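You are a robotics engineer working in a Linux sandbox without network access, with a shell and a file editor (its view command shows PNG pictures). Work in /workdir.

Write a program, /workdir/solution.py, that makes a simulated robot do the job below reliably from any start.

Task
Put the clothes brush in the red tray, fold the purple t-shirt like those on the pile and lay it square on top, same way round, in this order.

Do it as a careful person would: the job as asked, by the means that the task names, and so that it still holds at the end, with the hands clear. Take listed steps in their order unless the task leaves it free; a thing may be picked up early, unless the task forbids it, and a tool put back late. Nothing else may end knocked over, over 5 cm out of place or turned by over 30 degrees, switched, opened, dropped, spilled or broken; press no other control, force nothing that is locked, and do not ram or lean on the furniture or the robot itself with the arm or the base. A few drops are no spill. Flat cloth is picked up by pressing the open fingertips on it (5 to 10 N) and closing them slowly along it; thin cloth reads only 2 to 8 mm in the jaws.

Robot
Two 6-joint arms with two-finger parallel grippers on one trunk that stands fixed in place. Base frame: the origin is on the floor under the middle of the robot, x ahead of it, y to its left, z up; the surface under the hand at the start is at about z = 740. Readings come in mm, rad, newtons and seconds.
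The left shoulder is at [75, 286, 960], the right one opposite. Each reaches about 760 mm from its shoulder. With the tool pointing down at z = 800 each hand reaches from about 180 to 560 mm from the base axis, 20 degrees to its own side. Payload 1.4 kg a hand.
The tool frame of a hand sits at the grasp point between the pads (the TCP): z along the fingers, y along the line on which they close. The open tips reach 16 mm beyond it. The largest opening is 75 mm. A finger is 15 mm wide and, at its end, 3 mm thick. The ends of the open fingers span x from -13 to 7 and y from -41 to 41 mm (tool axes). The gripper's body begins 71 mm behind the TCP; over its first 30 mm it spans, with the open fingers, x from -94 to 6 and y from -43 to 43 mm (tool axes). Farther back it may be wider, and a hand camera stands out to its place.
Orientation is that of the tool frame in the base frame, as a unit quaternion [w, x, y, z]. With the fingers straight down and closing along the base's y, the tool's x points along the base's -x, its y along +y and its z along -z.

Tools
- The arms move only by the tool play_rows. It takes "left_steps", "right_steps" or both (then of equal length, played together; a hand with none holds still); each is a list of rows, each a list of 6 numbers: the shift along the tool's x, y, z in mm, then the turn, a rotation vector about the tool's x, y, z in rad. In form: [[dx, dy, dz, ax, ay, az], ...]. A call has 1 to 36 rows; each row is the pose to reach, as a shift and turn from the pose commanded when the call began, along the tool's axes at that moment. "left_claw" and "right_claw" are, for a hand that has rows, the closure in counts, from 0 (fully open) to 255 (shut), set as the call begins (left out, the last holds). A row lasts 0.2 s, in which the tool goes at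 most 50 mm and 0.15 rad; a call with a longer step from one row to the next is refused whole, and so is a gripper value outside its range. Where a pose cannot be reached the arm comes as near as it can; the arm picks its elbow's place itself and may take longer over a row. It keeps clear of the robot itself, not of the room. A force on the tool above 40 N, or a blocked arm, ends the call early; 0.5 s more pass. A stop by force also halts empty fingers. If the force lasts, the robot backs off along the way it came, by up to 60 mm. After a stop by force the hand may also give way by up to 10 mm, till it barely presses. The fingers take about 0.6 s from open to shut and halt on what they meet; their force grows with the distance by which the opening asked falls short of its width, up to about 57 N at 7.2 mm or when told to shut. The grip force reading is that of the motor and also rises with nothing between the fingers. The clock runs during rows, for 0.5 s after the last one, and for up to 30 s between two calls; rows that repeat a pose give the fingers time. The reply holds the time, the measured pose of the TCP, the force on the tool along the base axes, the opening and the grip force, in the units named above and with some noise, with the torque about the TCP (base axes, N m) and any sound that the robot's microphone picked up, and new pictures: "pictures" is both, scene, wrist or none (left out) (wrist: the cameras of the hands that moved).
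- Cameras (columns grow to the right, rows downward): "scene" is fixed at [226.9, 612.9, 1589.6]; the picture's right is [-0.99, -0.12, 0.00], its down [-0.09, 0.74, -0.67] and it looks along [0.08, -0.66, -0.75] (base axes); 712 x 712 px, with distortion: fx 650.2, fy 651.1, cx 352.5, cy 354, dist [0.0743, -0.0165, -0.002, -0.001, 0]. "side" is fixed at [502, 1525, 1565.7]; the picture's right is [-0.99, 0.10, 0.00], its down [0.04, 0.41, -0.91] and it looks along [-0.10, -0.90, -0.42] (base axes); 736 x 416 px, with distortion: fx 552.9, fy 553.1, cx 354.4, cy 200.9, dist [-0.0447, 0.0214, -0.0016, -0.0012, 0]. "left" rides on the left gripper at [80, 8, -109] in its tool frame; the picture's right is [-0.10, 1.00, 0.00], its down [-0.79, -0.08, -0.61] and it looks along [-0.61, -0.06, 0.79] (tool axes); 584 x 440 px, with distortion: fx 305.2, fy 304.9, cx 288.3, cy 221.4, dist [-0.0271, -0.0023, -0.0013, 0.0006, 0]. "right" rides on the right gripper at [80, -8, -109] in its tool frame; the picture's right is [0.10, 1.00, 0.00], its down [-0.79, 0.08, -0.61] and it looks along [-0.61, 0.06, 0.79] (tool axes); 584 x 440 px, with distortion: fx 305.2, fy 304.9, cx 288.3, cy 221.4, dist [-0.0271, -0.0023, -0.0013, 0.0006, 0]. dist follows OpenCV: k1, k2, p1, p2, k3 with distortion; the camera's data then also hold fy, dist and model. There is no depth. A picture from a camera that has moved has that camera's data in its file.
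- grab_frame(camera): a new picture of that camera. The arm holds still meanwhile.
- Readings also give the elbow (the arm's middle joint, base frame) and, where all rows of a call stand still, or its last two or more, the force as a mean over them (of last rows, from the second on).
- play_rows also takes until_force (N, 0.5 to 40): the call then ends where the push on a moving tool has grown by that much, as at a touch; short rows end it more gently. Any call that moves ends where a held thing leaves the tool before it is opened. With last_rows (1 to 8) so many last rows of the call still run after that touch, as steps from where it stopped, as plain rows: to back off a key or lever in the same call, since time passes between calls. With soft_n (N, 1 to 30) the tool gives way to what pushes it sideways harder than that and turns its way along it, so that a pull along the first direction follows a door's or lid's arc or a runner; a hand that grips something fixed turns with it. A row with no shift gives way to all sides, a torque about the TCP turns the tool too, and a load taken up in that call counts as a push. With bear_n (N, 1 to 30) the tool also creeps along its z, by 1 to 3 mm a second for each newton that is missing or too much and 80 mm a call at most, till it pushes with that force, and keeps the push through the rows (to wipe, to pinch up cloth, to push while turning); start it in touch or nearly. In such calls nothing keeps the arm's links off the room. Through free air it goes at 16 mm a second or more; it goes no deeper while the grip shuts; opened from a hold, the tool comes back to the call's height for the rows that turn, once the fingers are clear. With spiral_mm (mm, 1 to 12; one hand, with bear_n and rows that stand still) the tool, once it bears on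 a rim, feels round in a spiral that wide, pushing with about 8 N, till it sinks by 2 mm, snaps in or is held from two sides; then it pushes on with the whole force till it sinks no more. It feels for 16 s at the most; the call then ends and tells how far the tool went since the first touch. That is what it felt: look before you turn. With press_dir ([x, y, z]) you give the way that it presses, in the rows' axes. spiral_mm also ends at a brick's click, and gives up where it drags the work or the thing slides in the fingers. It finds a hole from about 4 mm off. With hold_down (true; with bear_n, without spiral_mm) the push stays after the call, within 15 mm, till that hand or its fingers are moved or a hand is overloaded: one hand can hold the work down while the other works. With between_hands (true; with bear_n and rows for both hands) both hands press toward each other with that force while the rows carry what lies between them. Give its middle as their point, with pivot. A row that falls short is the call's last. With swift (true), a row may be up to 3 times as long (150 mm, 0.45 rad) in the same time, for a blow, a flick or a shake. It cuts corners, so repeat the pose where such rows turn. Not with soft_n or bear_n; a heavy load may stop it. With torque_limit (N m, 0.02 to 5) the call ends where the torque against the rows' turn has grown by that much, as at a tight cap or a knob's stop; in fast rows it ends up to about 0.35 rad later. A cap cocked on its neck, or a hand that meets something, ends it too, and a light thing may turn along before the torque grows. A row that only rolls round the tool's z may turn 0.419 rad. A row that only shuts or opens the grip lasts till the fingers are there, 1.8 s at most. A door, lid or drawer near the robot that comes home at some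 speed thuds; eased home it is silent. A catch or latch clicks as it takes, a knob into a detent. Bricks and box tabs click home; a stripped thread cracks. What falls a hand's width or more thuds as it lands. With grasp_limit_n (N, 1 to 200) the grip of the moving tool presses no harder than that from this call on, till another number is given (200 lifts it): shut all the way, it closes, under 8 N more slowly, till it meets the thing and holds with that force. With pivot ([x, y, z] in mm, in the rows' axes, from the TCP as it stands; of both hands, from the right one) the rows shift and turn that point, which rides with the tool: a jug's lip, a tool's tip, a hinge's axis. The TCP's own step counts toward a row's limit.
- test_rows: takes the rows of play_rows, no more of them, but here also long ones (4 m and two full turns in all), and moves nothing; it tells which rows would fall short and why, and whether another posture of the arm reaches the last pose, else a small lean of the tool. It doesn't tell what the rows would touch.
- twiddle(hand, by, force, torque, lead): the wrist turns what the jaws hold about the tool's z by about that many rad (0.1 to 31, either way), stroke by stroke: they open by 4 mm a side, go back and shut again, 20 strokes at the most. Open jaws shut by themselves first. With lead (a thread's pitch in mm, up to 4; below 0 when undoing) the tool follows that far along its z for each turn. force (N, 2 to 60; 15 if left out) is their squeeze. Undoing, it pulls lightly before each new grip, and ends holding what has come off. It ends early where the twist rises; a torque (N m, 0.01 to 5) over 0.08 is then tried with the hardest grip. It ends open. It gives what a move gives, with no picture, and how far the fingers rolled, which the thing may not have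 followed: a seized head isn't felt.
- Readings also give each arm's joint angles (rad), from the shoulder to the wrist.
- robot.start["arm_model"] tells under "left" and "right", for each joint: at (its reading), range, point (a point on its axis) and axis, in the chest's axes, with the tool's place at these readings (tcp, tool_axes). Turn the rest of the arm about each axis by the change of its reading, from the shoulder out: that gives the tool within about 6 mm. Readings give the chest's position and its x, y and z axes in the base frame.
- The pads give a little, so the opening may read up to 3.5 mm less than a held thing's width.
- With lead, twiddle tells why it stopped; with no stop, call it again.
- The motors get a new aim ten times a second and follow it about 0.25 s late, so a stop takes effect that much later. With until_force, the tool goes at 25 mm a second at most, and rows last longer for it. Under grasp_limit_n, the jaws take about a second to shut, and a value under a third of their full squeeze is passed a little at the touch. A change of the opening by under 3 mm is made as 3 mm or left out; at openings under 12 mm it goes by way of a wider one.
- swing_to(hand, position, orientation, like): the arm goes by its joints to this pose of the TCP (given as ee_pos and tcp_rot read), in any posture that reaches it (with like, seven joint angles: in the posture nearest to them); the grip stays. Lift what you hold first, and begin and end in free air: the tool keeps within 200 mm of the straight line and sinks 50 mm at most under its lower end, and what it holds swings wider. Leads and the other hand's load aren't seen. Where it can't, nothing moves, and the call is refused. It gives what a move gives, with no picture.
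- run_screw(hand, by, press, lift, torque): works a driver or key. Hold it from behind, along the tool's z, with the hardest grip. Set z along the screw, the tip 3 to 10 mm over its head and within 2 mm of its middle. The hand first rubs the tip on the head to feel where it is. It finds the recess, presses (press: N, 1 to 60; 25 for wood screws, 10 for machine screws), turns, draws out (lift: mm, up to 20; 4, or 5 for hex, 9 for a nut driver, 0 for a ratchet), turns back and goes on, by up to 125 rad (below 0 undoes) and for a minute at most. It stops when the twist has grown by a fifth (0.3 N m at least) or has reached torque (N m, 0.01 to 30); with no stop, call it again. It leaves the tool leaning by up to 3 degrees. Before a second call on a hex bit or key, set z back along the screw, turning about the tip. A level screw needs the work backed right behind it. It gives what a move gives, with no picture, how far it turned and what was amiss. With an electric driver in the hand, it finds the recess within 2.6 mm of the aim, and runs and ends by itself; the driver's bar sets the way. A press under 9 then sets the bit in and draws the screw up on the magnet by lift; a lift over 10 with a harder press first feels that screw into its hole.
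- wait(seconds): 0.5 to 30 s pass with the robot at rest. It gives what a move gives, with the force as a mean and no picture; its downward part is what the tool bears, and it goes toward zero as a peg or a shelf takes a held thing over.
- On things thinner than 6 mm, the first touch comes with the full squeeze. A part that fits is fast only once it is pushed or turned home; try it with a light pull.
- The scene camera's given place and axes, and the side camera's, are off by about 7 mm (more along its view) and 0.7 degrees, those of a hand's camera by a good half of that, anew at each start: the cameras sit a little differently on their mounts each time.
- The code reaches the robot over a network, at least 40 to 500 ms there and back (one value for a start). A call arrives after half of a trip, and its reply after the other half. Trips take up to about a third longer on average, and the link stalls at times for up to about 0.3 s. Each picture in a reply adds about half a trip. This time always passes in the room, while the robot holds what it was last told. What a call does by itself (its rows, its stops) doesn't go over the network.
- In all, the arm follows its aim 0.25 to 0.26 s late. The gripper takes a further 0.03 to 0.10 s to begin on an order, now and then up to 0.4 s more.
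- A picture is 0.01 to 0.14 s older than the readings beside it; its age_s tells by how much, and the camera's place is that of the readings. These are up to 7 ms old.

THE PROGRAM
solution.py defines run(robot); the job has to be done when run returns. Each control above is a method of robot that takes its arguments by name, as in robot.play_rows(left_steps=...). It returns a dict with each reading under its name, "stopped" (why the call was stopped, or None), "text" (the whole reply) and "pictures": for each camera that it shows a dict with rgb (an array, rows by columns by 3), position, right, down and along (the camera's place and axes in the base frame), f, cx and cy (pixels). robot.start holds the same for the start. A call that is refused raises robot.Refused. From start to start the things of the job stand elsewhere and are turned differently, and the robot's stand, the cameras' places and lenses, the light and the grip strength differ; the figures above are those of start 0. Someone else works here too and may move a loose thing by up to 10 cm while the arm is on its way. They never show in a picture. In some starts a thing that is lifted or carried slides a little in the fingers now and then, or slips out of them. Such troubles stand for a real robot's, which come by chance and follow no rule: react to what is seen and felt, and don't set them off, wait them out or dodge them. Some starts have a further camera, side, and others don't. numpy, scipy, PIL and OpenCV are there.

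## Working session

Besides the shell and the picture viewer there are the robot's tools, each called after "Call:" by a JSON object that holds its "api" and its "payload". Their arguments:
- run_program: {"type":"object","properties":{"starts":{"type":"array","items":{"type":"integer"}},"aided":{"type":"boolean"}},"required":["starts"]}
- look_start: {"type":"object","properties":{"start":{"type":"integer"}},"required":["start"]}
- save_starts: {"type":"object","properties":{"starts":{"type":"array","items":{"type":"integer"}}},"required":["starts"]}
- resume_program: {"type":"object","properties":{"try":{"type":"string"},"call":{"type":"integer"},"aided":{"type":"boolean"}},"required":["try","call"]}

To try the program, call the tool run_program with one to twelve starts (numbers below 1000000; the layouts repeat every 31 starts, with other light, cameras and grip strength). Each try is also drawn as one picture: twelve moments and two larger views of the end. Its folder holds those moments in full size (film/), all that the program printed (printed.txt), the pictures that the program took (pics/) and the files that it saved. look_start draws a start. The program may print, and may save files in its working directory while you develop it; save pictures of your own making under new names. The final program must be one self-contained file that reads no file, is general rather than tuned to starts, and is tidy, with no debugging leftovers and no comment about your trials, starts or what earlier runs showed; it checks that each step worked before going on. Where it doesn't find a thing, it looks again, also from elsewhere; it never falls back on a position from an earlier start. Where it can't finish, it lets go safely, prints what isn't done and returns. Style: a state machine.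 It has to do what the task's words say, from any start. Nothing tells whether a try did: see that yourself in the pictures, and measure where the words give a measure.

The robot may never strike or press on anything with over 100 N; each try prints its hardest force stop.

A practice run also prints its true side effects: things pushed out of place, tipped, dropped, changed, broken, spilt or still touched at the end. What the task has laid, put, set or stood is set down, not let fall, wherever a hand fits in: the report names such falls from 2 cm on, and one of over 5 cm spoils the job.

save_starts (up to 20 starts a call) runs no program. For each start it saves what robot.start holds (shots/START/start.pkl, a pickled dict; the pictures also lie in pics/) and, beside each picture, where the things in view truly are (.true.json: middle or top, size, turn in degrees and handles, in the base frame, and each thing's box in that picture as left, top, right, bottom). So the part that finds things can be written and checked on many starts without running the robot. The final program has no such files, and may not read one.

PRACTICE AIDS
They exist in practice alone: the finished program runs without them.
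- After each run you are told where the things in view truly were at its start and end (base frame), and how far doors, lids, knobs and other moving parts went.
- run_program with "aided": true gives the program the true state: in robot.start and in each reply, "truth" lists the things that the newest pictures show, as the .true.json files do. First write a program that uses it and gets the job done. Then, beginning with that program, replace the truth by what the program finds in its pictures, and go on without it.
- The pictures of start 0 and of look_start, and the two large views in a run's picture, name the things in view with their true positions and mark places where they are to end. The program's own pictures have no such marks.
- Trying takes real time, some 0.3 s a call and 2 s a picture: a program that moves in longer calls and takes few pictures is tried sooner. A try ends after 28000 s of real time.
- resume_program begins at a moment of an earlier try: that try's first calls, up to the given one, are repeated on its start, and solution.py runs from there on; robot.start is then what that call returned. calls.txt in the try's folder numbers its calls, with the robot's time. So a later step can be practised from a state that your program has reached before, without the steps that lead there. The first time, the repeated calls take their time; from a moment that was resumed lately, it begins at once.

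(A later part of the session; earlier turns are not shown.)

```bash
cd /workdir; cat src/5_cloth.py src/6_job.py
```

```text
# ---------------------------------------------------------------- plans for the shirt and the pile

SHOULDER_PINCH, HEM_PINCH = 442.0, 26.0
CREASES = {1: (87.0, 76.0), -1: (92.0, 87.0)}
NEAREST_HEM = 184.0
STRIP_MIDDLE = 20.0
FLAP_DRAG = 20.0
SLEEVE_TRACK = ((75, 95), (200, 188), (100, 72), (30, 11), (0, 2))
HEM_TRACK = ((60, 62), (190, 125), (100, 66), (30, 11), (0, 2))
MIDDLE_FOLD, MIDDLE_INSET, MIDDLE_DEPTH, MIDDLE_SPREAD = 241.0, 30.0, 28.0, 10.0
HANGING = 212.0
LAY_INSET, LAY_DRAG, LAY_PITCH, LAY_RISE = 25.0, 10.0, 20.0, 15.0
LAY_LEAN = {"left": 36.0, "right": 20.0}
TURNING_RADIUS = 280.0


def far_pose(hand, point, height, least_lean=0):
    """The hand at the shirt's shoulder, leaning outward no more than its reach needs."""
    for lean in range(least_lean, 80, 2):
        pose = tips_at(point, height, facing(azimuth(hand, point), lean))
        if leeway(hand, pose) > 5:
            return pose
    raise Trouble("the shirt's shoulder is out of reach")


def near_pose(hand, point, height):
    """The hand at the hem, leaning away from the robot and, when high, from the other arm."""
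    roll = -SIDE[hand] * np.clip(0.3 * (height - CLOTH), 0, 20)
    return tips_at(point, height, turn("x", roll) @ facing(SIDE[hand] * 17, -14))


def side_fold(shirt, side, middle):
    """The poses to pinch one side's crease, and the ways to lift it and to lay it down.

    Lifted by its crease, the side hangs down; moving outward again lays it under the body.
    The shirt ends with its middle line at y = middle.
    """
    tracks = []
    for u, v, marks in zip((SHOULDER_PINCH, HEM_PINCH), CREASES[side], (SLEEVE_TRACK, HEM_TRACK)):
        x, y = at(shirt, u, side * v)
        x, end = max(x, NEAREST_HEM + 24), middle + side * (v - 8)
        tracks.append(np.array([(x, y, 0), (x, y - side * 5, 25)]
                               + [(x, end - side * inward, height) for inward, height in marks]))
    shoulder, hem = tracks
    gaps = (shoulder - hem) ** 2
    hem[:, 0] = shoulder[:, 0] - np.sqrt(gaps[0].sum() - gaps[:, 1:].sum(1))
    far, near = HANDS[::side]
    poses = {far: [far_pose(far, point, CLOTH + point[2], 36 if point[2] else 0) for point in shoulder],
             near: [near_pose(near, point, CLOTH + point[2]) for point in hem]}
    return ({hand: poses[hand][0] for hand in poses}, {hand: poses[hand][:4] for hand in poses},
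            {hand: poses[hand][4:] for hand in poses})


def across(spot, u, half_span, height, pitch=0.0):
    """Both hands side by side on a line across a spot, closing along it."""
    return {hand: tips_at(at(spot, u, SIDE[hand] * half_span), height,
                          turn("z", spot[2]) @ turn("y", -pitch) @ facing(-SIDE[hand] * 90, LAY_LEAN[hand]))
            for hand in HANDS}


def through(*stations):
    """A way through stations that each give a pose for every hand."""
    return {hand: [station[hand] for station in stations] for hand in stations[0]}


def lay_stations(pile, half_span):
    """From hanging over the pile's far edge to lying with the fold on its near edge."""
    end = -PILE_LENGTH / 2 + LAY_INSET
    top = end + HANGING + LAY_DRAG
    return [across(pile, u, half_span, PILE_TOP + height, pitch) for u, height, pitch in (
        (top, HANGING + LAY_RISE, 45), (top - 35, HANGING - 10, 42), (end + 50, 65, 25), (end, 20, LAY_PITCH))]


def slip_of(start, end):
    """The angle between the pile's sideways direction and the way that it has to go."""
    return nearest_axis(bearing(end - start) - (start[2] + end[2]) / 2 - 90, 0)


def course(start, end):
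    """Spots from start to end for a pile that is steered like a cart: it slides only sideways."""
    swing = end[2] - start[2]
    room = max(0, np.degrees(apart(start, end) / TURNING_RADIUS) - abs(swing)) / 6
    bend = np.clip(slip_of(start, end), -room, room)
    shares = np.linspace(0, 1, 11)
    turns = swing * shares + 6 * bend * shares * (1 - shares)
    steps = [turn("z", angle - swing / 2 - bend)[:2, :2] @ (end - start)[:2] / 10
             for angle in (turns[:-1] + turns[1:]) / 2]
    return start + np.c_[np.cumsum([np.zeros(2)] + steps, axis=0), turns]


def steerable(start, end):
    return abs(slip_of(start, end)) < 22 and abs(end[2] - start[2]) < np.degrees(apart(start, end) / TURNING_RADIUS)


def laying_leeway(pile):
    stations = lay_stations(pile, STRIP_WIDTH / 2 - MIDDLE_INSET)
    return min(leeway(hand, pose) for station in (stations[0], stations[-1]) for hand, pose in station.items())


def laying_spot(pile, strip):
    """The spot right of the strip, of those the pile can be slid to, that both hands reach best."""
    def merit(spot):
        return (min(laying_leeway(spot), 14) - 0.12 * abs(spot[2] - pile[2]) - 0.01 * slip_of(pile, spot) ** 2
                - 0.5 * max(0, 358 - spot[0]))

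    beside = min(at(strip, u, -(STRIP_WIDTH + PILE_WIDTH) / 2 - 28)[1] for u in (50, 320))
    spots = [np.array([x, beside - 2 * abs(heading), heading])
             for x in range(330, 450, 8) for heading in range(-18, 25, 3)]
    return max([pile] + [spot for spot in spots if steerable(pile, spot)], key=merit)


def push_stroke(start, end, leans):
    """The right hand's poses that slide the pile with the flat of its open fingers, lean by lean."""
    side = -np.sign(local(start, end)[1])
    for lean in leans:
        def pose(spot, gap):
            point = at(spot, 0, side * (PILE_WIDTH / 2 + 7 + gap + 31 * np.tan(np.radians(max(lean, 0)))))
            return tips_at(point, TABLE, facing(spot[2] + side * 90, lean))

        stroke = [pose(start, 30)] + [pose(spot, 0) for spot in course(start, end)] + [pose(end, 30)]
        if min(leeway("right", pose, (0, 70)) for pose in stroke[::3]) > 3:
            return stroke
    raise Trouble("the pile's flank is out of reach")


# ---------------------------------------------------------------- the job

HUES = {"brush": WOOD, "tray": RED, "shirt": PURPLE, "pile": PURPLE}
BRUSH_IN_TRAY, SHIRT_ON_PILE = "brush in the tray", "shirt folded and laid square on the pile"
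PILE_IN_PLACE = "pile back in its place"
MOST_TROUBLES, MOST_VISITS, MOST_RETURNS = 8, 24, 3
THINNEST = 1.5
PUSH_HEIGHT = 7.0


class Job:
    """Each state is a method that returns the next state.

    After a trouble the hands let go and the job goes on from the state in self.resume.
    """

    def __init__(self, robot):
        self.robot = robot
        self.arms = Arms(robot)
        self.correction = np.zeros(6)
        self.view = None
        self.shape = {"brush": BRUSH, "tray": TRAY, "shirt": SHIRT, "pile": PILE}
        self.spot = {}
        self.home = self.destination = None
        self.folded_side, self.strip_width = 0, STRIP_WIDTH
        self.resume = self.calibrate
        self.visits = Counter()
        self.done = {BRUSH_IN_TRAY: False, SHIRT_ON_PILE: False, PILE_IN_PLACE: True}

    # ------------------------------------------------------------ looking

    def picture(self, camera):
        return self.robot.grab_frame(camera=camera)["pictures"][camera]

    def glance(self):
        return View(self.picture("scene"), self.correction)

    def hand_view(self, hand):
        arms = self.arms
        return hand_camera(self.picture(hand), hand, arms.reading(hand), arms.wrist_error[hand], arms.offset[hand])

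    def other_views(self):
        """Views from each hand's camera held over its half of the table, then from the side camera."""
        for hand in HANDS[::-1]:
            for heading in (-15, 15):
                base = np.r_[ARM_BASE[hand], heading]
                self.arms.travel({hand: [(np.r_[at(base, 300), 1040], facing(heading, 15))]}, hold=2)
                yield self.hand_view(hand)
            self.arms.park()
        if "side" in self.robot.start["pictures"]:
            yield View(self.picture("side"), np.zeros(6))

    def locate(self, view, name, need):
        spot = view.find(self.shape[name], HUES[name], need, self.spot.get(name))
        if spot is not None:
            self.spot[name] = spot
        return spot is not None

    def look(self, *names, need=0.5):
        self.arms.park()
        self.view = self.glance()
        for name in names:
            if not self.locate(self.view, name, need):
                if not any(self.locate(view, name, 0.6) for view in self.other_views()):
                    raise Trouble(f"the {name} is not to be seen")
                self.arms.park()

    def has_moved(self, view, name):
        return view.shows_shift(self.view, self.shape[name], HUES[name], self.spot[name])

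    def check_unmoved(self, *names):
        view = self.glance()
        for name in names:
            if self.has_moved(view, name):
                raise Trouble(f"the {name} has been moved")

    def gauge_wrist(self, hand):
        """Find how far the wrist lies from its readings, by how the hand's camera sees the flat shirt."""
        arms = self.arms
        for height in (140, 165):
            arms.travel({**{other: [arms.parking[other]] for other in HANDS},
                         hand: [hem_viewpoint(hand, self.spot["shirt"], height)]}, hold=1, claw=SHUT)
            error = measure_wrist(self.picture(hand), hand, arms.reading(hand), self.spot["shirt"])
            arms.shift([hand], turn("z", azimuth(hand, arms.goal[hand][0])) @ (-90, 0, -45))
            if error is not None:
                arms.wrist_error[hand] = error
                return
            self.look("shirt", need=0.35)

    def touch(self, hand, point):
        """Rest the shut fingertips on the shirt; gives what the camera and the arm make of their place."""
        arms = self.arms
        pose = showing_pose(hand, point, self.view.eye)
        arms.travel({hand: [moved(pose, 75 * UP), moved(pose, 35 * UP)]})
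        depth = arms.feel_down(hand, pose)
        view, reached = self.glance(), arms.pose(hand)
        arms.move({hand: [moved(pose, -depth * UP), moved(pose, 80 * UP)]}, step=30)
        return hand, view.picture, view.find_fingertips(moved(reached, depth * UP)), tip_of(reached)

    def calibrate(self):
        """Bring the cameras and the arms' readings into agreement."""
        self.look("shirt", need=0.35)
        touches = []
        for hand in HANDS:
            self.gauge_wrist(hand)
            tries = (self.touch(hand, at(self.spot["shirt"], u, SIDE[hand] * v))
                     for u, v in ((140, 90), (340, 110), (240, 20), (150, -30)))
            touches += itertools.islice((touch for touch in tries if touch[2] is not None), 2)
        if len(touches) < 2:
            raise Trouble("the camera does not show the fingertips")
        self.correction, offsets = reconcile(touches)
        for hand in HANDS:
            self.arms.offset[hand][:2] += offsets[hand]
        return self.find_brush

    # ------------------------------------------------------------ the brush

    def centred_on_brush(self, hand, pose):
        """The grasp, moved across the brush to where the hand's own camera sees it."""
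        brush = self.spot["brush"]
        seen = self.hand_view(hand).find(BRUSH, WOOD, 0.5, brush)
        if seen is None:
            return pose
        if apart(seen, brush) > 45:
            raise Trouble("the brush has been moved")
        seen[2] = nearest_axis(seen[2], brush[2])
        aside = local(brush, pose[0])[1] - local(seen, pose[0])[1]
        return moved(pose, turn("z", seen[2]) @ (0, aside, 0))

    def take_brush(self, hand, pose):
        """Grasp the brush; gives the height of the grasp."""
        arms = self.arms
        arms.travel({hand: [drawn_back(hand, pose), moved(pose, 50 * UP)]}, claw=OPEN)
        arms.allow_for_lag([hand], (1, 1, 0.5))
        self.check_unmoved("brush")
        pose = self.centred_on_brush(hand, pose)
        arms.move({hand: [moved(pose, 40 * UP), pose]}, step=14)
        if arms.miss(hand)[2] < -14:
            raise Trouble("a finger came down on the brush")
        arms.settle(hand, pose[1][:, 1], 4)
        arms.grip([hand], SHUT, grasp_limit_n=200)
        self.check_brush_held(hand)
        return arms.pose(hand)[0][2]

    def check_brush_held(self, hand):
        if not 30 < self.arms.opening(hand) < 52:
            raise Trouble("the brush is not in the hand")

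    def set_brush_down(self, hand, pose):
        arms = self.arms
        self.check_brush_held(hand)
        arms.allow_for_lag([hand], (1, 1, 0))
        arms.lag[hand][2] = 0
        arms.move({hand: [moved(pose, -4 * UP)]}, step=12)
        arms.grip([hand], claw_for(62))
        arms.shift([hand], 130 * UP, step=30)

    def find_brush(self):
        self.resume = self.find_brush
        self.look("brush", "tray", "pile", "shirt")
        brush = self.spot["brush"]
        self.done[BRUSH_IN_TRAY] = lies_in(self.spot["tray"], brush)
        if self.done[BRUSH_IN_TRAY]:
            return self.find_flat_shirt
        if upright_grasp(brush):
            return self.brush_to_tray
        return self.pass_brush if leaning_grasp(brush, self.spot["pile"]) else self.turn_brush

    def turn_brush(self):
        """Pull a brush that lies crosswise and too far out round toward the robot."""
        arms = self.arms
        stroke = hook_stroke(self.spot["brush"], self.spot["pile"])
        if stroke is None:
            raise Trouble("the brush is out of reach")
        start, end = stroke
        arms.travel({"right": [drawn_back("right", start), moved(start, 45 * UP)]}, claw=SHUT)
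        arms.allow_for_lag(["right"], (1, 1, 0.5))
        self.check_unmoved("brush")
        arms.move({"right": [start]}, step=15)
        arms.move({"right": [end]}, step=10)
        arms.move({"right": [moved(between(end, start, 0.15), 40 * UP), drawn_back("right", end)]}, step=25)
        return self.find_brush

    def pass_brush(self):
        """The right hand brings the brush to where the left one reaches it."""
        arms, pile = self.arms, self.spot["pile"]
        pose, lean = leaning_grasp(self.spot["brush"], pile)
        end = relay_pose(self.spot["shirt"], lean)
        height = self.take_brush("right", pose)
        path = [around("right", pose, end, share) for share in np.linspace(0, 1, 12)]
        low = all(hand_clear(moved(p, 35 * UP), pile) and not over_pile(pile, p[0], 75) for p in path)
        lift = (35 if low else 62) * UP
        arms.shift(["right"], lift, step=15)
        arms.allow_for_lag(["right"], (0, 0, 1))
        arms.move({"right": [moved(end, lift)]}, step=30, arc=True)
        self.set_brush_down("right", (np.r_[end[0][:2], height + CLOTH - TABLE], end[1]))
        return self.find_brush

    def brush_to_tray(self):
        arms = self.arms
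        height = self.take_brush("left", upright_grasp(self.spot["brush"]))
        arms.shift(["left"], 42 * UP, step=15)
        for _ in range(3):
            tray = self.spot["tray"]
            end = np.r_[tray[:2], height + TRAY_FLOOR - CLOTH], facing(nearest_axis(tray[2], azimuth("left", tray)))
            arms.allow_for_lag(["left"], (0, 0, 1))
            arms.move({"left": [moved(end, 40 * UP)]}, step=30, arc=True)
            if not self.has_moved(self.glance(), "tray"):
                self.set_brush_down("left", end)
                return self.find_brush
            arms.shift(["left"], 90 * UP)
            self.look("tray")
            arms.travel({"left": [moved(end, 130 * UP)]})
        raise Trouble("the tray does not stay in one place")

    # ------------------------------------------------------------ the shirt

    def pinch(self, poses, approach, opening, depth, watched=("shirt",)):
        """Press the open fingertips on the cloth and close them along it, harder if it is missed."""
        arms, hands = self.arms, list(poses)
        poses = {hand: arms.levelled(hand, pose, depth) for hand, pose in poses.items()}
        arms.travel({hand: [approach[hand], moved(pose, 55 * UP), moved(pose, 30 * UP), moved(pose, 18 * UP)]
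                     for hand, pose in poses.items()}, claw=claw_for(opening))
        self.check_unmoved(*watched)
        for extra in (0, 7, 14):
            arms.move({hand: [poses[hand], pressed(hand, poses[hand], depth + extra)] for hand in hands}, step=12)
            arms.grip(hands, SHUT, grasp_limit_n=40)
            hands = [hand for hand in hands if arms.opening(hand) < THINNEST]
            if not hands:
                return
            arms.grip(hands, claw_for(20))
            arms.move({hand: [poses[hand], moved(poses[hand], 22 * UP)] for hand in hands}, step=12)
            arms.grip(hands, claw_for(opening))
        raise Trouble("the cloth was not pinched up")

    def check_cloth_held(self):
        if min(self.arms.opening(hand) for hand in HANDS) < THINNEST:
            raise Trouble("the shirt has slipped from a hand")

    def find_flat_shirt(self):
        self.resume = self.find_flat_shirt
        self.look("shirt")
        if self.folded_side:
            self.spot["shirt"] = self.view.measure_open_side(self.spot["shirt"], -self.folded_side)
            return self.fold_side
        return self.draw_shirt if self.spot["shirt"][0] > NEAREST_HEM + 22 else self.fold_side

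    def draw_shirt(self):
        """Pull a shirt whose shoulders lie too far out toward the robot by its hem."""
        arms, shirt = self.arms, self.spot["shirt"]
        points = {hand: at(shirt, HEM_PINCH, SIDE[hand] * 130) for hand in HANDS}
        poses = {hand: near_pose(hand, points[hand], CLOTH) for hand in HANDS}
        self.pinch(poses, {hand: moved(poses[hand], (40, 0, 130)) for hand in HANDS}, 46, 18)
        pull = np.array([NEAREST_HEM + 4 - shirt[0], 0, 0])
        arms.move({hand: [moved(poses[hand], 10 * UP), moved(poses[hand], pull + 5 * UP)] for hand in HANDS}, step=15)
        self.check_cloth_held()
        arms.grip(HANDS, claw_for(46))
        arms.shift(HANDS, (30, 0, 130), step=30)
        return self.find_flat_shirt

    def fold_side(self):
        """Fold one side under, shifting the shirt so that the strip ends between the arms."""
        arms, shirt = self.arms, self.spot["shirt"]
        lies = at(shirt, NECK / 2)[1]
        side = -self.folded_side or (1 if lies < STRIP_MIDDLE + 15 else -1)
        wanted = STRIP_MIDDLE + (0 if self.folded_side else side * (FLAP_DRAG + 8))
        middle = side * max(side * wanted, side * lies + FLAP_DRAG + 8)
        pinch, lift, lay = side_fold(shirt, side, middle)
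        far, near = HANDS[::side]
        aside = {far: (np.array([480.0, side * 320, 900]), facing(0, 25)),
                 near: (np.array([290.0, -side * 120, 890]), facing(0))}
        self.pinch(pinch, aside, 46, 18)
        arms.move(lift, step=35, hold=1)
        self.check_cloth_held()
        arms.move(lay, step=25)
        self.check_cloth_held()
        arms.grip(HANDS, claw_for(46))
        arms.travel({hand: [moved(arms.goal[hand], (10, -side * 20, 60) if hand == near else 65 * UP), aside[hand]]
                     for hand in HANDS})
        self.spot["shirt"] = np.array([shirt[0], wanted, 0])
        self.shape["shirt"] = STRIP if self.folded_side else ONE_SIDE_FOLDED[side]
        self.folded_side = side
        return self.find_strip if self.shape["shirt"] is STRIP else self.find_flat_shirt

    def find_strip(self):
        self.resume = self.find_strip
        self.look("shirt", "pile")
        self.spot["shirt"], self.strip_width = self.view.measure_strip(self.spot["shirt"])
        pile = self.spot["pile"]
        if laying_leeway(pile) > (8 if self.home is None else 2):
            return self.fold_onto_pile
        self.destination = laying_spot(pile, self.spot["shirt"])
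        if apart(pile, self.destination) > 20:
            return self.fetch_pile
        if laying_leeway(pile) < -4:
            raise Trouble("the pile cannot be brought in reach of both hands")
        return self.fold_onto_pile

    def push_pile(self, end, leans):
        arms = self.arms
        stroke = [arms.levelled("right", pose, 0) for pose in push_stroke(self.spot["pile"], end, leans)]
        arms.travel({"right": [drawn_back("right", moved(stroke[0], 30 * UP)), moved(stroke[0], 70 * UP)]}, claw=OPEN)
        arms.allow_for_lag(["right"], (1, 1, 0))
        self.check_unmoved("pile")
        height = -arms.feel_down("right", stroke[0])
        if height > 20:
            raise Trouble("the fingers came down on the pile")
        behind, *stroke, clear = [moved(pose, (height + PUSH_HEIGHT) * UP) for pose in stroke]
        arms.move({"right": [moved(behind, 12 * UP), behind]})
        if self.home is None:
            self.home = self.spot["pile"]
        self.done[PILE_IN_PLACE] = False
        arms.move({"right": stroke}, step=18)
        arms.settle("right", turn("z", end[2])[:, 1], 5)
        arms.move({"right": [clear, moved(clear, 65 * UP), drawn_back("right", moved(clear, 45 * UP))]}, step=40)
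        self.spot["pile"] = end

    def fetch_pile(self):
        """Only the right hand reaches the pile's place: slide the pile to where both do."""
        self.push_pile(self.destination, (0, 8, 16, 22))
        return self.find_strip

    def fold_onto_pile(self):
        """Lift the strip by its middle, so that it hangs double, and lay it on the pile collar up."""
        arms, pile, strip = self.arms, self.spot["pile"], self.spot["shirt"]
        middle = np.r_[at(strip, MIDDLE_FOLD), strip[2]]
        poses = across(middle, 0, self.strip_width / 2 - MIDDLE_INSET, CLOTH + 4)
        self.pinch(poses, across(middle, 10, 150, CLOTH + 140), 75, MIDDLE_DEPTH, ("shirt", "pile"))
        half_span = self.strip_width / 2 - MIDDLE_INSET + MIDDLE_SPREAD
        over, touching, low, laid = lay_stations(pile, half_span)
        hanging = HANGING + LAY_RISE
        arms.move(through(poses, across(middle, 0, half_span, CLOTH + 30),
                          across(middle, 10, half_span, CLOTH + 0.6 * hanging, 22),
                          across(middle, 25, half_span, PILE_TOP + hanging + 10, 42)), step=35)
        self.check_cloth_held()
        arms.allow_for_lag(HANDS, (0, 0, 1))
        arms.move(through(over), step=30, hold=1)
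        arms.allow_for_lag(HANDS, (0.7, 0.7, 0.8))
        arms.shift(HANDS, 0, hold=2)
        self.check_cloth_held()
        for hand in HANDS:
            arms.lag[hand] *= 0.3
        arms.move(through(touching, low), step=22)
        arms.allow_for_lag(HANDS)
        arms.move(through(laid), step=20)
        self.check_cloth_held()
        self.shape["pile"], self.resume = STACK, self.check_stack
        arms.grip(HANDS, claw_for(31))
        axes = turn("z", pile[2])
        arms.move({hand: [moved(laid[hand], axes @ (-8, 0, 32)), moved(laid[hand], axes @ (15, SIDE[hand] * 10, 95))]
                   for hand in HANDS}, step=25)
        return self.square_shirt

    def tuck(self, u, half_span, opening):
        """Nudge both flanks of the laid shirt inward with the sides of the fingers."""
        arms = self.arms
        above, beside, flush = (across(self.spot["pile"], u, span, PILE_TOP + height)
                                for span, height in ((150, 75), (150, 4), (half_span, 4)))
        arms.move(through(above, beside), step=30, claw=claw_for(opening))
        arms.allow_for_lag(HANDS)
        arms.move(through(flush), step=10, hold=1)
        arms.move(through(beside, above), step=25)

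    def square_shirt(self):
        """Bring the shirt's flanks flush with the pile's, and pat its creases flat."""
        arms, pile = self.arms, self.spot["pile"]
        self.tuck(49, 97, 44)
        for u in (-66, 38):
            above, resting = (across(pile, u, 74, PILE_TOP + height) for height in (62, 4))
            arms.move(through(above), step=30)
            arms.move(through(resting, resting, above), step=15)
        self.tuck(74, 101, 26)
        arms.move(through(across(pile, -60, 95, PILE_TOP + 100)))
        arms.travel({"left": [(np.array([300.0, 100, 930]), facing(-50, 15))],
                     "right": [(np.array([320.0, -380, 930]), facing(20, 10))]})
        return self.check_stack

    def check_stack(self):
        """See that no cloth sticks out from the pile, and that the pile stands where it stood."""
        self.resume = self.check_stack
        self.look("pile")
        pile = self.spot["pile"]
        self.done[SHIRT_ON_PILE] = self.shape["pile"] is STACK and self.view.overhang(STACK, pile) < 28
        if self.home is None:
            return self.check_tray
        self.done[PILE_IN_PLACE] = apart(pile, self.home) < 40 and abs(pile[2] - self.home[2]) < 20
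        if abs(local(pile, self.home)[1]) > 25 and self.visits[self.return_pile] < MOST_RETURNS:
            return self.return_pile
        return self.check_tray

    def return_pile(self):
        pile = self.spot["pile"]
        ahead, aside = local(pile, self.home)
        straight = np.r_[at(pile, np.clip(ahead, -0.3 * abs(aside), 0.3 * abs(aside)), aside), pile[2]]
        self.push_pile(self.home if abs(slip_of(pile, self.home)) < 35 else straight, (-15, -8, 0, 8, 16))
        return self.check_stack

    def check_tray(self):
        """See that the brush still lies in the tray."""
        self.resume = self.check_tray
        self.look("brush", "tray")
        self.done[BRUSH_IN_TRAY] = lies_in(self.spot["tray"], self.spot["brush"])
        return None

    # ------------------------------------------------------------ running

    def set_down(self):
        """Lower whatever the hands hold until it rests."""
        arms, way = self.arms, {}
        for hand in HANDS:
            if arms.claw[hand] == SHUT and arms.opening(hand) > THINNEST:
                pose = arms.pose(hand)
                on_pile = "pile" in self.spot and over_pile(self.spot["pile"], pose[0], 10)
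                way[hand] = [moved(pose, min(0, (PILE_TOP if on_pile else TABLE) + 14 - tip_of(pose)[2]) * UP)]
        if way:
            arms.move(way, step=20)

    def open_hands(self):
        for hand in HANDS:
            if self.arms.claw[hand] == SHUT:
                self.arms.grip([hand], claw_for(self.arms.opening(hand) + 22))

    def rise(self):
        low = {hand: self.arms.pose(hand) for hand in HANDS if self.arms.pose(hand)[0][2] < 880}
        if low:
            self.arms.move({hand: [moved(pose, 35 * UP), drawn_back(hand, moved(pose, 25 * UP))]
                            for hand, pose in low.items()}, step=30)

    def let_go(self):
        """Set down what is held, open the hands and take them clear."""
        for step in (self.set_down, self.open_hands, self.rise, self.arms.park):
            try:
                step()
            except (Trouble, self.robot.Refused) as trouble:
                print(f"while letting go: {trouble}")

    def run(self):
        state, troubles = self.calibrate, Counter()
        while state is not None:
            try:
                self.visits[state] += 1
                if self.visits[state] > MOST_VISITS:
                    troubles[self.resume] = MOST_TROUBLES
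                    raise Trouble("this step has been tried too often")
                state = state()
            except (Trouble, self.robot.Refused) as trouble:
                print(f"{state.__name__}: {trouble}")
                self.let_go()
                troubles[self.resume] += 1
                if troubles[self.resume] <= MOST_TROUBLES:
                    state = self.resume
                elif self.home is not None and self.resume not in (self.check_stack, self.check_tray):
                    state = self.check_stack
                else:
                    state = None
        undone = [step for step, done in self.done.items() if not done]
        print("Not done: " + "; ".join(undone) if undone else "Done.")


def run(robot):
    Job(robot).run()
```

```bash
cd /workdir; cat dev/sub.py; cat dev/exp039.py; cat dev/hook.py; cat dev/hems.py; cat dev/tops.py; cat dev/widths.py; cat dev/t_hemreg.py
```

```text
def sub(p,*pairs):
    s=open('/workdir/'+p).read()
    for a,b in pairs:
        assert a in s,(p,a)
        s=s.replace(a,b)
    open('/workdir/'+p,'w').write(s)
def run(robot):
    n=startno();V=STARTS.index(n) if n in STARTS else 0
    v=VARIANTS[V%len(VARIANTS)]
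    globals().update(v);log('variant',v,truths(n));j=Job(robot)
    sq=j.square_shirt;cc=j.check_cloth_held
    def square_shirt():
        r=sq();j.arms.park();closeups(j,j.spot['pile']);return r
    j.square_shirt=square_shirt
    j.run();print('t',j.arms.reply['t'])
VARIANTS=[{}]
STARTS=[]
# development hooks: logging and truth
import sys,os,time,pickle,json,traceback
sys.path.insert(0,'/workdir/dev')
from layouts import layout
np.set_printoptions(precision=1,suppress=True,linewidth=200)
_f=open('log.txt','w',buffering=1)
def log(*a): print(*a,file=_f)
def startno(): return int(os.getcwd().split('start')[-1].split('_')[0])
def truths(i):
    o=layout(i);s=o['shirt']['neck']
    return dict(shirt=np.array([s[0]-484,s[1],0]),**{k:np.array([*o[k]['centre'][:2],o[k]['yaw']+90]) for k in ('pile','tray','brush')})
_play=Arms.play;_n=[0]
def _logged(self,way,claw=None,**k):
    t=time.time();fr=sys._getframe(1);who=[]
    while fr and len(who)<6:
        if fr.f_code.co_name not in('<genexpr>','run','_logged'):who.append(fr.f_code.co_name)
        fr=fr.f_back
    try: return _play(self,way,claw,**k)
    finally:
        r=self.reply;_n[0]+=1
        log(f'[{_n[0]}] {"<".join(who[:4])} rows={len(next(iter(way.values())))} t={r["t"]} real={time.time()-t:.0f} stop={r["stopped"]}')
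        for h in way:
            p,R=self.pose(h)
            log('   ',h,'tip',tip_of((p,R)),'off',-self.miss(h),'lag',self.lag[h],'rot',np.degrees(Rotation.from_matrix(R@self.aim[h][1].T).as_rotvec()),'F',r[h+'_contact_force'],'w',self.opening(h),r[h+'_grasp_force'])
        for l in r['text'].split('\n'):
            if not l.startswith(('t:','left_','right_','chest')) and l.strip() and 'joints allow' not in l and 'stops so far' not in l: log('    >',l)
Arms.play=_logged
THINGS={'brush':(BRUSH,WOOD),'tray':(TRAY,RED),'shirt':(SHIRT,PURPLE),'pile':(PILE,PURPLE)}
NAMES=dict(brush=BRUSH,tray=TRAY,pile=PILE,shirt=SHIRT,strip=STRIP,stack=STACK,onceL=ONE_SIDE_FOLDED[1],onceR=ONE_SIDE_FOLDED[-1])
_find=View.find
def _lfind(self,shape,hue,need,hint=None):
    self.share=0;s=_find(self,shape,hue,need,hint);log('find',[k for k,v in NAMES.items() if v is shape],s,round(self.share,2));return s
View.find=_lfind
_match=View.match
def _lmatch(self,*a):
    r=_match(self,*a);self.share=max(getattr(self,'share',0),r[1]);return r
View.match=_lmatch
def truefit(pic,T,names=('shirt','tray','brush')):
    v=View(pic,np.zeros(6));px={}
    for k in names:
        sh,hue=THINGS[k];h=sh[:,2].mean();sp=_find(v,sh,hue,.3)
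        if sp is None or apart(sp,T[k])>45:continue
        o=np.concatenate(v.outlines(hue,h));o=o[gaps_to(v.silhouette(sh,sp,h),o)<7]
        px[k]=v.pixels(np.c_[o,np.full(len(o),h)])
    sc=np.r_[7,7,7,[np.radians(.5)]*3]
    def f(c):
        w=View(pic,c*sc)
        return np.concatenate([c*4]+[gaps_to(w.silhouette(THINGS[k][0],T[k],THINGS[k][0][:,2].mean()),w.onto(p,THINGS[k][0][:,2].mean())) for k,p in px.items()])
    return least_squares(f,np.zeros(6),loss='soft_l1',f_scale=3).x*sc

def _wrap(cls,name,after=None):
    f=getattr(cls,name)
    def g(self,*a,**k):
        if cls is Job and not a:log('STATE',name,self.arms.reply['t'],'cpu %.1f'%time.process_time())
        try:r=f(self,*a,**k)
        except Trouble as e:
            if cls is Job and not a:log('TROUBLE',name,e)
            raise
        if after:after(self,a,r)
        return r
    g.__name__=name;setattr(cls,name,g)
def _truth(self,a=None,r=None):
    for t in getattr(self,'last_truth',[]):
        if 'shirt' in t['name'] and 'neck' in t:log('   truth shirt',{k:t[k] for k in ('own_corners','corners','neck','top_z')})
        elif 'centre' in t:log('   truth',t['name'],t['centre'],t['yaw']+90,t.get('tilt'))
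def _glance(self):
    r=self.robot.grab_frame(camera='scene');self.last_truth=r.get('truth',[]);return View(r['pictures']['scene'],self.correction)
Job.glance=_glance
for _s in [k for k,v in vars(Job).items() if callable(v) and v.__code__.co_argcount==1 and k not in('__init__','glance','other_views','run','look','check_unmoved','set_down','open_hands','rise') and not k.startswith('check_cloth')]:_wrap(Job,_s)
_look=Job.look
def _llook(self,*n,**k):
    try:_look(self,*n,**k)
    finally:_truth(self)
Job.look=_llook
_cal=Job.calibrate
def calibrate(s):
    r=_cal(s);log('calib',s.correction[:3],np.degrees(s.correction[3:]),s.arms.offset,{h:np.degrees(e) for h,e in s.arms.wrist_error.items()});return r
Job.calibrate=calibrate
_wrap(Job,'centred_on_brush',lambda s,a,r:log('centred',a[0],r[0]-a[1][0]))
_wrap(View,'overhang',lambda s,a,r:log('overhang',r))
_wrap(Job,'touch',lambda s,a,r:log('touch',a,r[2],r[3]))
_wrap(Job,'has_moved',lambda s,a,r:log('has_moved',a[1:],r))
_wrap(View,'measure_strip',lambda s,a,r:log('measure',r))
def closeups(job,spot):
    A=job.arms
    for back,z,lean in ((95,1040,8),(70,1030,8),(50,1020,8),(30,1000,5)):
        P=(np.r_[at(spot,-back),z],facing(spot[2],lean))
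        if leeway('right',P)>3:break
    A.travel({'right':[P]},hold=1,claw=OPEN)
    r=job.robot.grab_frame(camera='right');job.last_truth=r.get('truth',[]);_truth(job)
    pic=r['pictures']['right'];pose=A.reading('right');rot=wrist_axes('right',pose)@A.wrist_error['right']
    c=np.r_[A.error('right',pose)+np.cross(rot,pic['position']-tip_of(pose)),rot]
    pickle.dump(dict(pic=pic,c=c,spot=spot,truth=job.last_truth),open('top%d.pkl'%len(glob.glob('top*.pkl')),'wb'))
    if 'side' in job.robot.start['pictures']:job.robot.grab_frame(camera='side')
    A.park()
import glob
"""hems.py RUN...: the hem corners in the strip, in the hang and at the end"""
import sys,pickle;sys.path.insert(0,'/workdir/dev')
from lib import *
for d in dirs(*sys.argv[1:]):
    fs=sorted(glob.glob(d+'/top*.pkl'));L=open(d+'/log.txt').read()
    if not fs or 'STATE fold_onto_pile' not in L:continue
    o=pickle.load(open(fs[0],'rb'));T=o['truth'];top=[t for t in T if 'folded' in t['name'] and 'centre' in t and t['centre'][2]>765];sh=[t for t in T if 'neck' in t][0]
    spot=np.r_[top[0]['centre'][:2],top[0]['yaw']+90] if top else o['spot']
    A=L.split('STATE fold_onto_pile');S=ast.literal_eval(re.findall(r'truth shirt (\{.*\})',A[-2])[-1]);C=np.array(S['corners']);C=C[np.argsort(C[:,0])];mid=C[:2,1].mean()
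    H=[ast.literal_eval(x) for x in re.findall(r'truth shirt (\{.*\})',A[-1])];H=[h for h in H if h['top_z']>900]
    hem=re.search(r"HEM_PINCH': \([\d.]+, ([\d.]+)",L);oc=np.array(S['own_corners'])[:2];E=np.array(sh['own_corners'])[:2]
    hang=''
    if H:h=np.array(H[0]['own_corners'])[:2];hang='hang u %4d %4d v %4d %4d'%(*local(spot,h)[:,0],*local(spot,h)[:,1])
    print(d[-13:-10],d[-4:],hem[1] if hem else '    ','L' if "['onceL']" in L else 'R','strip w %3d v %4d %4d du %3d %3d'%(np.ptp(C[:2,1]),*(oc[:,1]-mid),*(oc[:,0]-C[:2,0].mean())),'| end v %4d %4d u %4d %4d z %d %d'%(*local(spot,E)[:,1],*local(spot,E)[:,0],*E[:,2]),'|',hang)
"""tops.py RUN [n]: the close-ups of the stack, seen from straight above in the pile's frame"""
import sys,pickle;sys.path.insert(0,'/workdir/dev')
from lib import *
ims=[];S=1.15;k=int(sys.argv[2]) if len(sys.argv)>2 else 0
for d in dirs(sys.argv[1]):
    fs=sorted(glob.glob(d+'/top*.pkl'))
    if not fs:continue
    o=pickle.load(open(fs[k],'rb'));v=View(o['pic'],o['c']);T=o['truth']
    sl=[t for t in T if 'folded' in t['name'] and 'centre' in t];sh=[t for t in T if 'neck' in t]
    top=[t for t in sl if t['centre'][2]>765]
    spot=np.r_[top[0]['centre'][:2],top[0]['yaw']+90] if top else o['spot']
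    U,V=np.meshgrid(np.arange(170,-170,-1/S),np.arange(165,-165,-1/S),indexing='ij')
    P=spot[:2]+np.stack([U,V],-1)@turn('z',spot[2])[:2,:2].T
    im=v.sample(v.picture['rgb'],np.concatenate([P,np.full(U.shape+(1,),792.)],-1))[...,::-1].astype(np.float32)
    c=im[120:270,120:260];im=(np.clip(im/np.percentile(c,97)*.8,0,1)**.8*255).astype(np.uint8).copy()
    px=lambda u,w:(int(round((165-w)*S)),int(round((170-u)*S)))
    cv2.rectangle(im,px(122,107.5),px(-122,-107.5),(0,255,0),1)
    if sh:
        n=local(spot,np.array(sh[0]['neck']));cv2.circle(im,px(*n),3,(0,255,255),-1)
        for c in sh[0]['own_corners']:cv2.circle(im,px(*local(spot,np.array(c))),2,(0,0,255),-1)
        print(d[-4:],'true' if top else 'est ','neck',n,'middle',local(spot,np.array(sh[0]['centre'])) if 'centre' in sh[0] else list(sh[0]),'corners',local(spot,np.array(sh[0]['corners'])).round().tolist(), 'spot err',o['spot']-spot)
    label(im,d[-4:]+(' true' if top else ''));ims.append(im)
sheet(ims,4)
"""widths.py RUN...: outline of the stack in the pile's frame from the close-up"""
import sys,pickle;sys.path.insert(0,'/workdir/dev')
from lib import *
R={}
for d in dirs(*sys.argv[1:]):
    fs=sorted(glob.glob(d+'/top*.pkl'))
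    if not fs:continue
    o=pickle.load(open(fs[int(os.environ.get('K',0))],'rb'));v=View(o['pic'],o['c']);T=o['truth']
    top=[t for t in T if 'folded' in t['name'] and 'centre' in t and t['centre'][2]>765];sh=[t for t in T if 'neck' in t][0]
    spot=np.r_[top[0]['centre'][:2],top[0]['yaw']+90] if top else o['spot']
    U,V=np.meshgrid(np.arange(-170,171.),np.arange(-170,171.),indexing='ij')
    P=spot[:2]+np.stack([U,V],-1)@turn('z',spot[2])[:2,:2].T
    m=(v.sample(v.strength(PURPLE),np.concatenate([P,np.full(U.shape+(1,),790.)],-1))>.25).astype(np.uint8)
    c=max(cv2.findContours(cv2.morphologyEx(m,cv2.MORPH_OPEN,np.ones((3,3))),cv2.RETR_EXTERNAL,cv2.CHAIN_APPROX_NONE)[0],key=len)[:,0][:,::-1]-170.
    w=[(c[abs(c[:,0]-u)<1.5,1].max(),c[abs(c[:,0]-u)<1.5,1].min()) for u in (-95,-50,0,50,85)]
    E=np.array([(c[abs(c[:,0]-u)<1.5,1].max(),-c[abs(c[:,0]-u)<1.5,1].min()) for u in range(-100,90,4)]);G=[c[abs(c[:,1]-w_)<1.5,0].max() for w_ in range(-72,73,4)]
    out=[c[:,1].max()-np.median(E[:,0]),-c[:,1].min()-np.median(E[:,1]),c[:,0].max()-np.median(G)]
    L=open(d+'/log.txt').read();var=L.split('\n')[0].split('} {')[0][8:]
    C=local(spot,np.array(sh['corners']));ms=re.findall(r'measure \(array\(\[.*?\]\), (?:np.float64\()?([\d.]+)',L)
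    row=[a-b for a,b in w]+[np.ptp(c[:,1]),c[:,1].max(),c[:,1].min(),c[:,0].max(),C[:,0].min(),float((ms or [0])[-1]),sh['top_z'],*out]
    R.setdefault(var,[]).append((d[-4:],row,C.round().astype(int).tolist(),local(spot,np.array(sh['neck']))))
print('      w-95 w-50 w0 w50 w85 | box left right | far near | strip top | out l r far')
for k,v in R.items():
    print(k)
    for n,r,C,nk in v:print('  ',n,np.round(r).astype(int),'neck',nk.round())
    print('   mean',np.mean([x[1] for x in v],0).round().astype(int))
import sys,pickle;sys.path.insert(0,'/workdir/dev')
from lib import *
rows=[]
for d in dirs(*sys.argv[1:]):
    fs=sorted(glob.glob(d+'/top*.pkl'));L=open(d+'/log.txt').read()
    if not fs or 'STATE fold_onto_pile' not in L:continue
    o=pickle.load(open(fs[0],'rb'));T=o['truth'];top=[t for t in T if 'folded' in t['name'] and 'centre' in t and t['centre'][2]>765];sh=[t for t in T if 'neck' in t][0]
    spot=np.r_[top[0]['centre'][:2],top[0]['yaw']+90] if top else o['spot']
    A=L.split('STATE fold_onto_pile');S=ast.literal_eval(re.findall(r'truth shirt (\{.*\})',A[-2])[-1]);C=np.array(S['corners']);C=C[np.argsort(C[:,0])]
    m=re.findall(r'measure \(array\(\[(.*?)\]\), np.float64\((.*?)\)',A[-2])[-1];strip=np.array(m[0].split(','),float)
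    oc=local(strip,np.array(S['own_corners'])[:2]);E=local(spot,np.array(sh['own_corners'])[:2])
    seg=A[-1].split('STATE')[0]
    tips={h:np.array([x.split() for x in re.findall(h+r' tip \[(.*?)\]',seg)],float) for h in HANDS}
    rot={h:np.array([x.split() for x in re.findall(h+r' tip.*rot \[(.*?)\]',seg)],float) for h in HANDS}
    w={h:np.array(re.findall(h+r' tip.* w (\S+)',seg),float) for h in HANDS}
    we=re.search(r"calib.*\} (\{.*\})\n",L)[1];we=eval(we.replace('array','np.array'))
    f={}
    f['endL'],f['endR']=E[:,1];f['mid']=E[:,1].mean();f['open']=E[0,1]-E[1,1]
    f['neck']=local(spot,np.array(sh['neck']))[1]
    f['sL'],f['sR']=oc[:,1];f['smid']=oc[:,1].mean();f['first']=1 if "['onceL']" in L else -1
    f['hemedge_mid']=local(strip,C[:2])[:,1].mean();f['sneck']=local(strip,np.array(S['neck']))[1];f['w']=float(m[1]);f['head']=strip[2];f['pilehead']=spot[2]
    f['spoterr']=local(spot,o['spot'])[1]
    pl,pr=local(strip,tips['left'][-8]),local(strip,tips['right'][-8]);f['pinch_du']=pl[0]-pr[0];f['pinch_v']=(pl[1]+pr[1])/2;f['pinch_span']=pl[1]-pr[1]
    f['wL'],f['wR']=w['left'][-8],w['right'][-8]
    for k,i in(('over',-5),('low',-4),('laid',-3)):
        a,b=tips['left'][i],tips['right'][i];la,lb=local(spot,a),local(spot,b)
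        f[k+'_dz']=a[2]-b[2];f[k+'_du']=la[0]-lb[0];f[k+'_v']=(la[1]+lb[1])/2;f[k+'_span']=la[1]-lb[1]
    for h in HANDS:
        for i in range(3):f[h[0]+'we%d'%i]=we[h][i]
    rows.append(f)
K=list(rows[0]);X=np.array([[r[k] for k in K] for r in rows]);Cc=np.corrcoef(X.T)
print(len(X))
for i,k in enumerate(K):print('%-12s mean %6.1f sd %5.1f | corr endL %5.2f endR %5.2f mid %5.2f open %5.2f neck %5.2f'%(k,X[:,i].mean(),X[:,i].std(),*Cc[i,:5]))
pickle.dump((K,X),open('/workdir/dev/hemreg.pkl','wb'))
```

```bash
cd /workdir; cat dev/t_hemreg2.py; cat dev/t_plan.py; cat dev/t_bstat.py; cat dev/lib.py; ls runs | tail -20
```

```text
import sys,pickle;sys.path.insert(0,'/workdir/dev')
from lib import *
K,X=pickle.load(open('/workdir/dev/hemreg.pkl','rb'));g=lambda k:X[:,K.index(k)]
mid=np.array([425.,22,0]);pile=np.array([360.,-215,4])
F={k:g(k) for k in K}
P=across(mid,0,56,746);O=lay_stations(pile,66)[0]
for h in HANDS:
    we=np.c_[g(h[0]+'we0'),g(h[0]+'we1'),g(h[0]+'we2')]
    for n,pose in(('p',P[h]),('o',O[h])):
        e=we@wrist_axes(h,pose).T
        print(h,n,wrist_axes(h,pose).round(2).tolist())
        for i,a in enumerate('xyz'):F[h[0]+n+a]=e[:,i]
def reg(y,*ks,drop=None):
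    A=np.c_[np.ones(len(X)),np.array([F[k] for k in ks]).T];Y=F[y]
    if drop is not None:A,Y=np.delete(A,drop,0),np.delete(Y,drop)
    b=np.linalg.lstsq(A,Y,rcond=None)[0];r=Y-A@b;s=np.sqrt(r@r/(len(Y)-len(b)));se=s*np.sqrt(np.diag(np.linalg.inv(A.T@A)))
    print(y,'sd %.1f -> %.1f'%(Y.std(),s),' '.join('%s %.2f(%.1f)'%(k,x,x/e) for k,x,e in zip(('c',)+ks,b,b/b*se)))
for d in(None,48):
    reg('mid','smid','lwe2',drop=d);reg('mid','smid','lwe0','lwe1','lwe2','rwe0','rwe1','rwe2',drop=d);reg('mid','smid','lpx','lpy','lpz','rpx','rpy','rpz',drop=d)
reg('open','sL','sR');reg('open','sL','sR','over_span');reg('open','sL','sR','w','over_span');reg('open','sL','sR','pinch_span','over_span','first')
reg('endL','sL','sR','over_span','lwe2');reg('endL','sL','sR','w','lwe2');reg('endR','sL','sR','over_span','lwe2')
reg('neck','sneck','pinch_du','lwe0','lwe1','lwe2','rwe0','rwe1','rwe2')
for f in(1,-1):print(f,{k:(round(g(k)[g('first')==f].mean()),round(g(k)[g('first')==f].std())) for k in('sL','sR','w','endL','endR','over_span')})
import sys;sys.path.insert(0,'/workdir/dev')
from lib import *
def spare(pose):
    j=posture('right',pose)[1];return 516.2-np.linalg.norm(j[3]-j[1])
R=[]
for d in dirs(*sys.argv[1:]):
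    L=open(d+'/log.txt').read()
    we=np.radians(np.array(re.search(r"calib.*'right': array\(\[(.*?)\]\)\}\n",L)[1].split(','),float))
    for m in re.finditer(r'STATE pass_brush',L):
        b=np.array(re.findall(r"find \['brush'\] \[(.*?)\]",L[:m.start()])[-1].split(),float)
        p=np.array(re.findall(r"find \['pile'\] \[(.*?)\]",L[:m.start()])[-1].split(),float)
        g=leaning_grasp(b,p)
        if g is None:continue
        pose,lean=g
        seg=L[m.end():L.find('STATE find_brush',m.end())]
        off=re.search(r'centred.*\n.*\n.*off \[(.*?)\].*rot \[(.*?)\]',seg)
        seen=re.search(r"find \['brush'\] (.*)",seg)
        ar=moved(pose,-tip_error('right',pose,we))
        if off:R.append((spare(moved(ar,50*UP)),f'{d[-4:]} lean {lean} spare {spare(ar):.0f} {spare(moved(ar,50*UP)):.0f} leeway {leeway("right",pose,(0,55)):.0f} we {np.degrees(we)} off {off[1]} rot {off[2]} | {b} {seen[1]}'))
for r in sorted(R):print(r[1])
import sys;sys.path.insert(0,'/workdir/dev')
from lib import *
from collections import defaultdict
S=defaultdict(list)
for d in dirs(*sys.argv[1:]):
    L=open(d+'/log.txt').read().split('\n');st=None
    for i,l in enumerate(L):
        if l.startswith('STATE'):st=l.split()[1]
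        m=re.match(r"find \['brush'\] (None|\[.*\]) ([\d.]+)",l)
        if m:
            key=st
            if st in('find_brush','check_tray') and m[1]!='None':
                p=np.array(m[1][1:-1].split(),float);key='scene '+('tray' if p[1]>200 else 'shirt' if p[0]<520 and p[1]>-150 else 'table')
            S[key].append((float(m[2]),d[-4:]))
for k,v in S.items():
    a=np.array([x[0] for x in v]);print(k,len(a),np.percentile(a,[0,5,10,25,50]).round(2).tolist(),[x for x in sorted(v) if x[0]<.8][:14])
"""helpers for offline checks on the pictures of a run"""
import sys,re,glob,ast,os;sys.path.insert(0,'/workdir/dev')
from ortho import *
exec(''.join(open(f).read() for f in sorted(glob.glob('/workdir/src/[0-9]_*.py'))))
np.set_printoptions(precision=1,suppress=True,linewidth=200)
def dirs(*runs):return [d for r in runs for d in sorted(glob.glob(f'/workdir/runs/{r}_start*'))]
def correction(L):
    m=re.search(r'calib \[(.*?)\] \[(.*?)\]',L);return np.r_[np.array(m[1].split(),float),np.radians(np.array(m[2].split(),float))]
def frames(d):
    T=[float(l.split()[1]) for l in open(d+'/calls.txt') if 'grab_frame' in l]
    return list(zip(T,[f for f in sorted(glob.glob(d+'/pics/*.png')) if '/000_' not in f]))
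def looks(d,state):
    """for each visit of a state: the view of its first scene picture, the truth then, and the log from there"""
    L=open(d+'/log.txt').read();F=frames(d);out=[]
    for m in re.finditer(r'STATE %s ([\d.]+)'%state,L):
        f=[f for t,f in F if t>=float(m[1]) and f.endswith('scene.png')]
        T=re.search(r'truth shirt (\{.*\})',L[m.end():])
        if f:out.append((View(loadpic(f[0]),correction(L)),ast.literal_eval(T[1]) if T else None,L[m.end():],f[0]))
    return out
def flat(view,x0,x1,y0,y1,s,z=742):
    X,Y=np.meshgrid(np.arange(x1,x0,-1/s),np.arange(y1,y0,-1/s),indexing='ij')
    im=view.sample(view.picture['rgb'],np.stack([X,Y,np.full_like(X,z)],-1))[...,::-1].astype(np.float32)
    im=(np.clip(im/np.percentile(im,90)*.85,0,1)**.75*255).astype(np.uint8).copy()
    return im,lambda p:np.round((np.array([y1,x1])-np.asarray(p)[...,1::-1])*s).astype(np.int32)
def sheet(ims,cols,out='/workdir/view/a.png'):
    while len(ims)%cols:ims.append(ims[0]*0)
    cv2.imwrite(out,np.vstack([np.hstack(ims[i:i+cols]) for i in range(0,len(ims),cols)]))
def label(im,t):cv2.putText(im,t,(3,14),0,.5,(0,0,255),1)
047_start2153
047_start2154
047_start2163
047_start2164
047_start2169
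048_start5000
048_start5001
048_start5002
048_start5003
048_start5004
048_start5005
048_start5006
048_start5007
048_start5008
048_start5009
048_start5010
048_start5011
049_start5003
049_start5006
049_start5008
```

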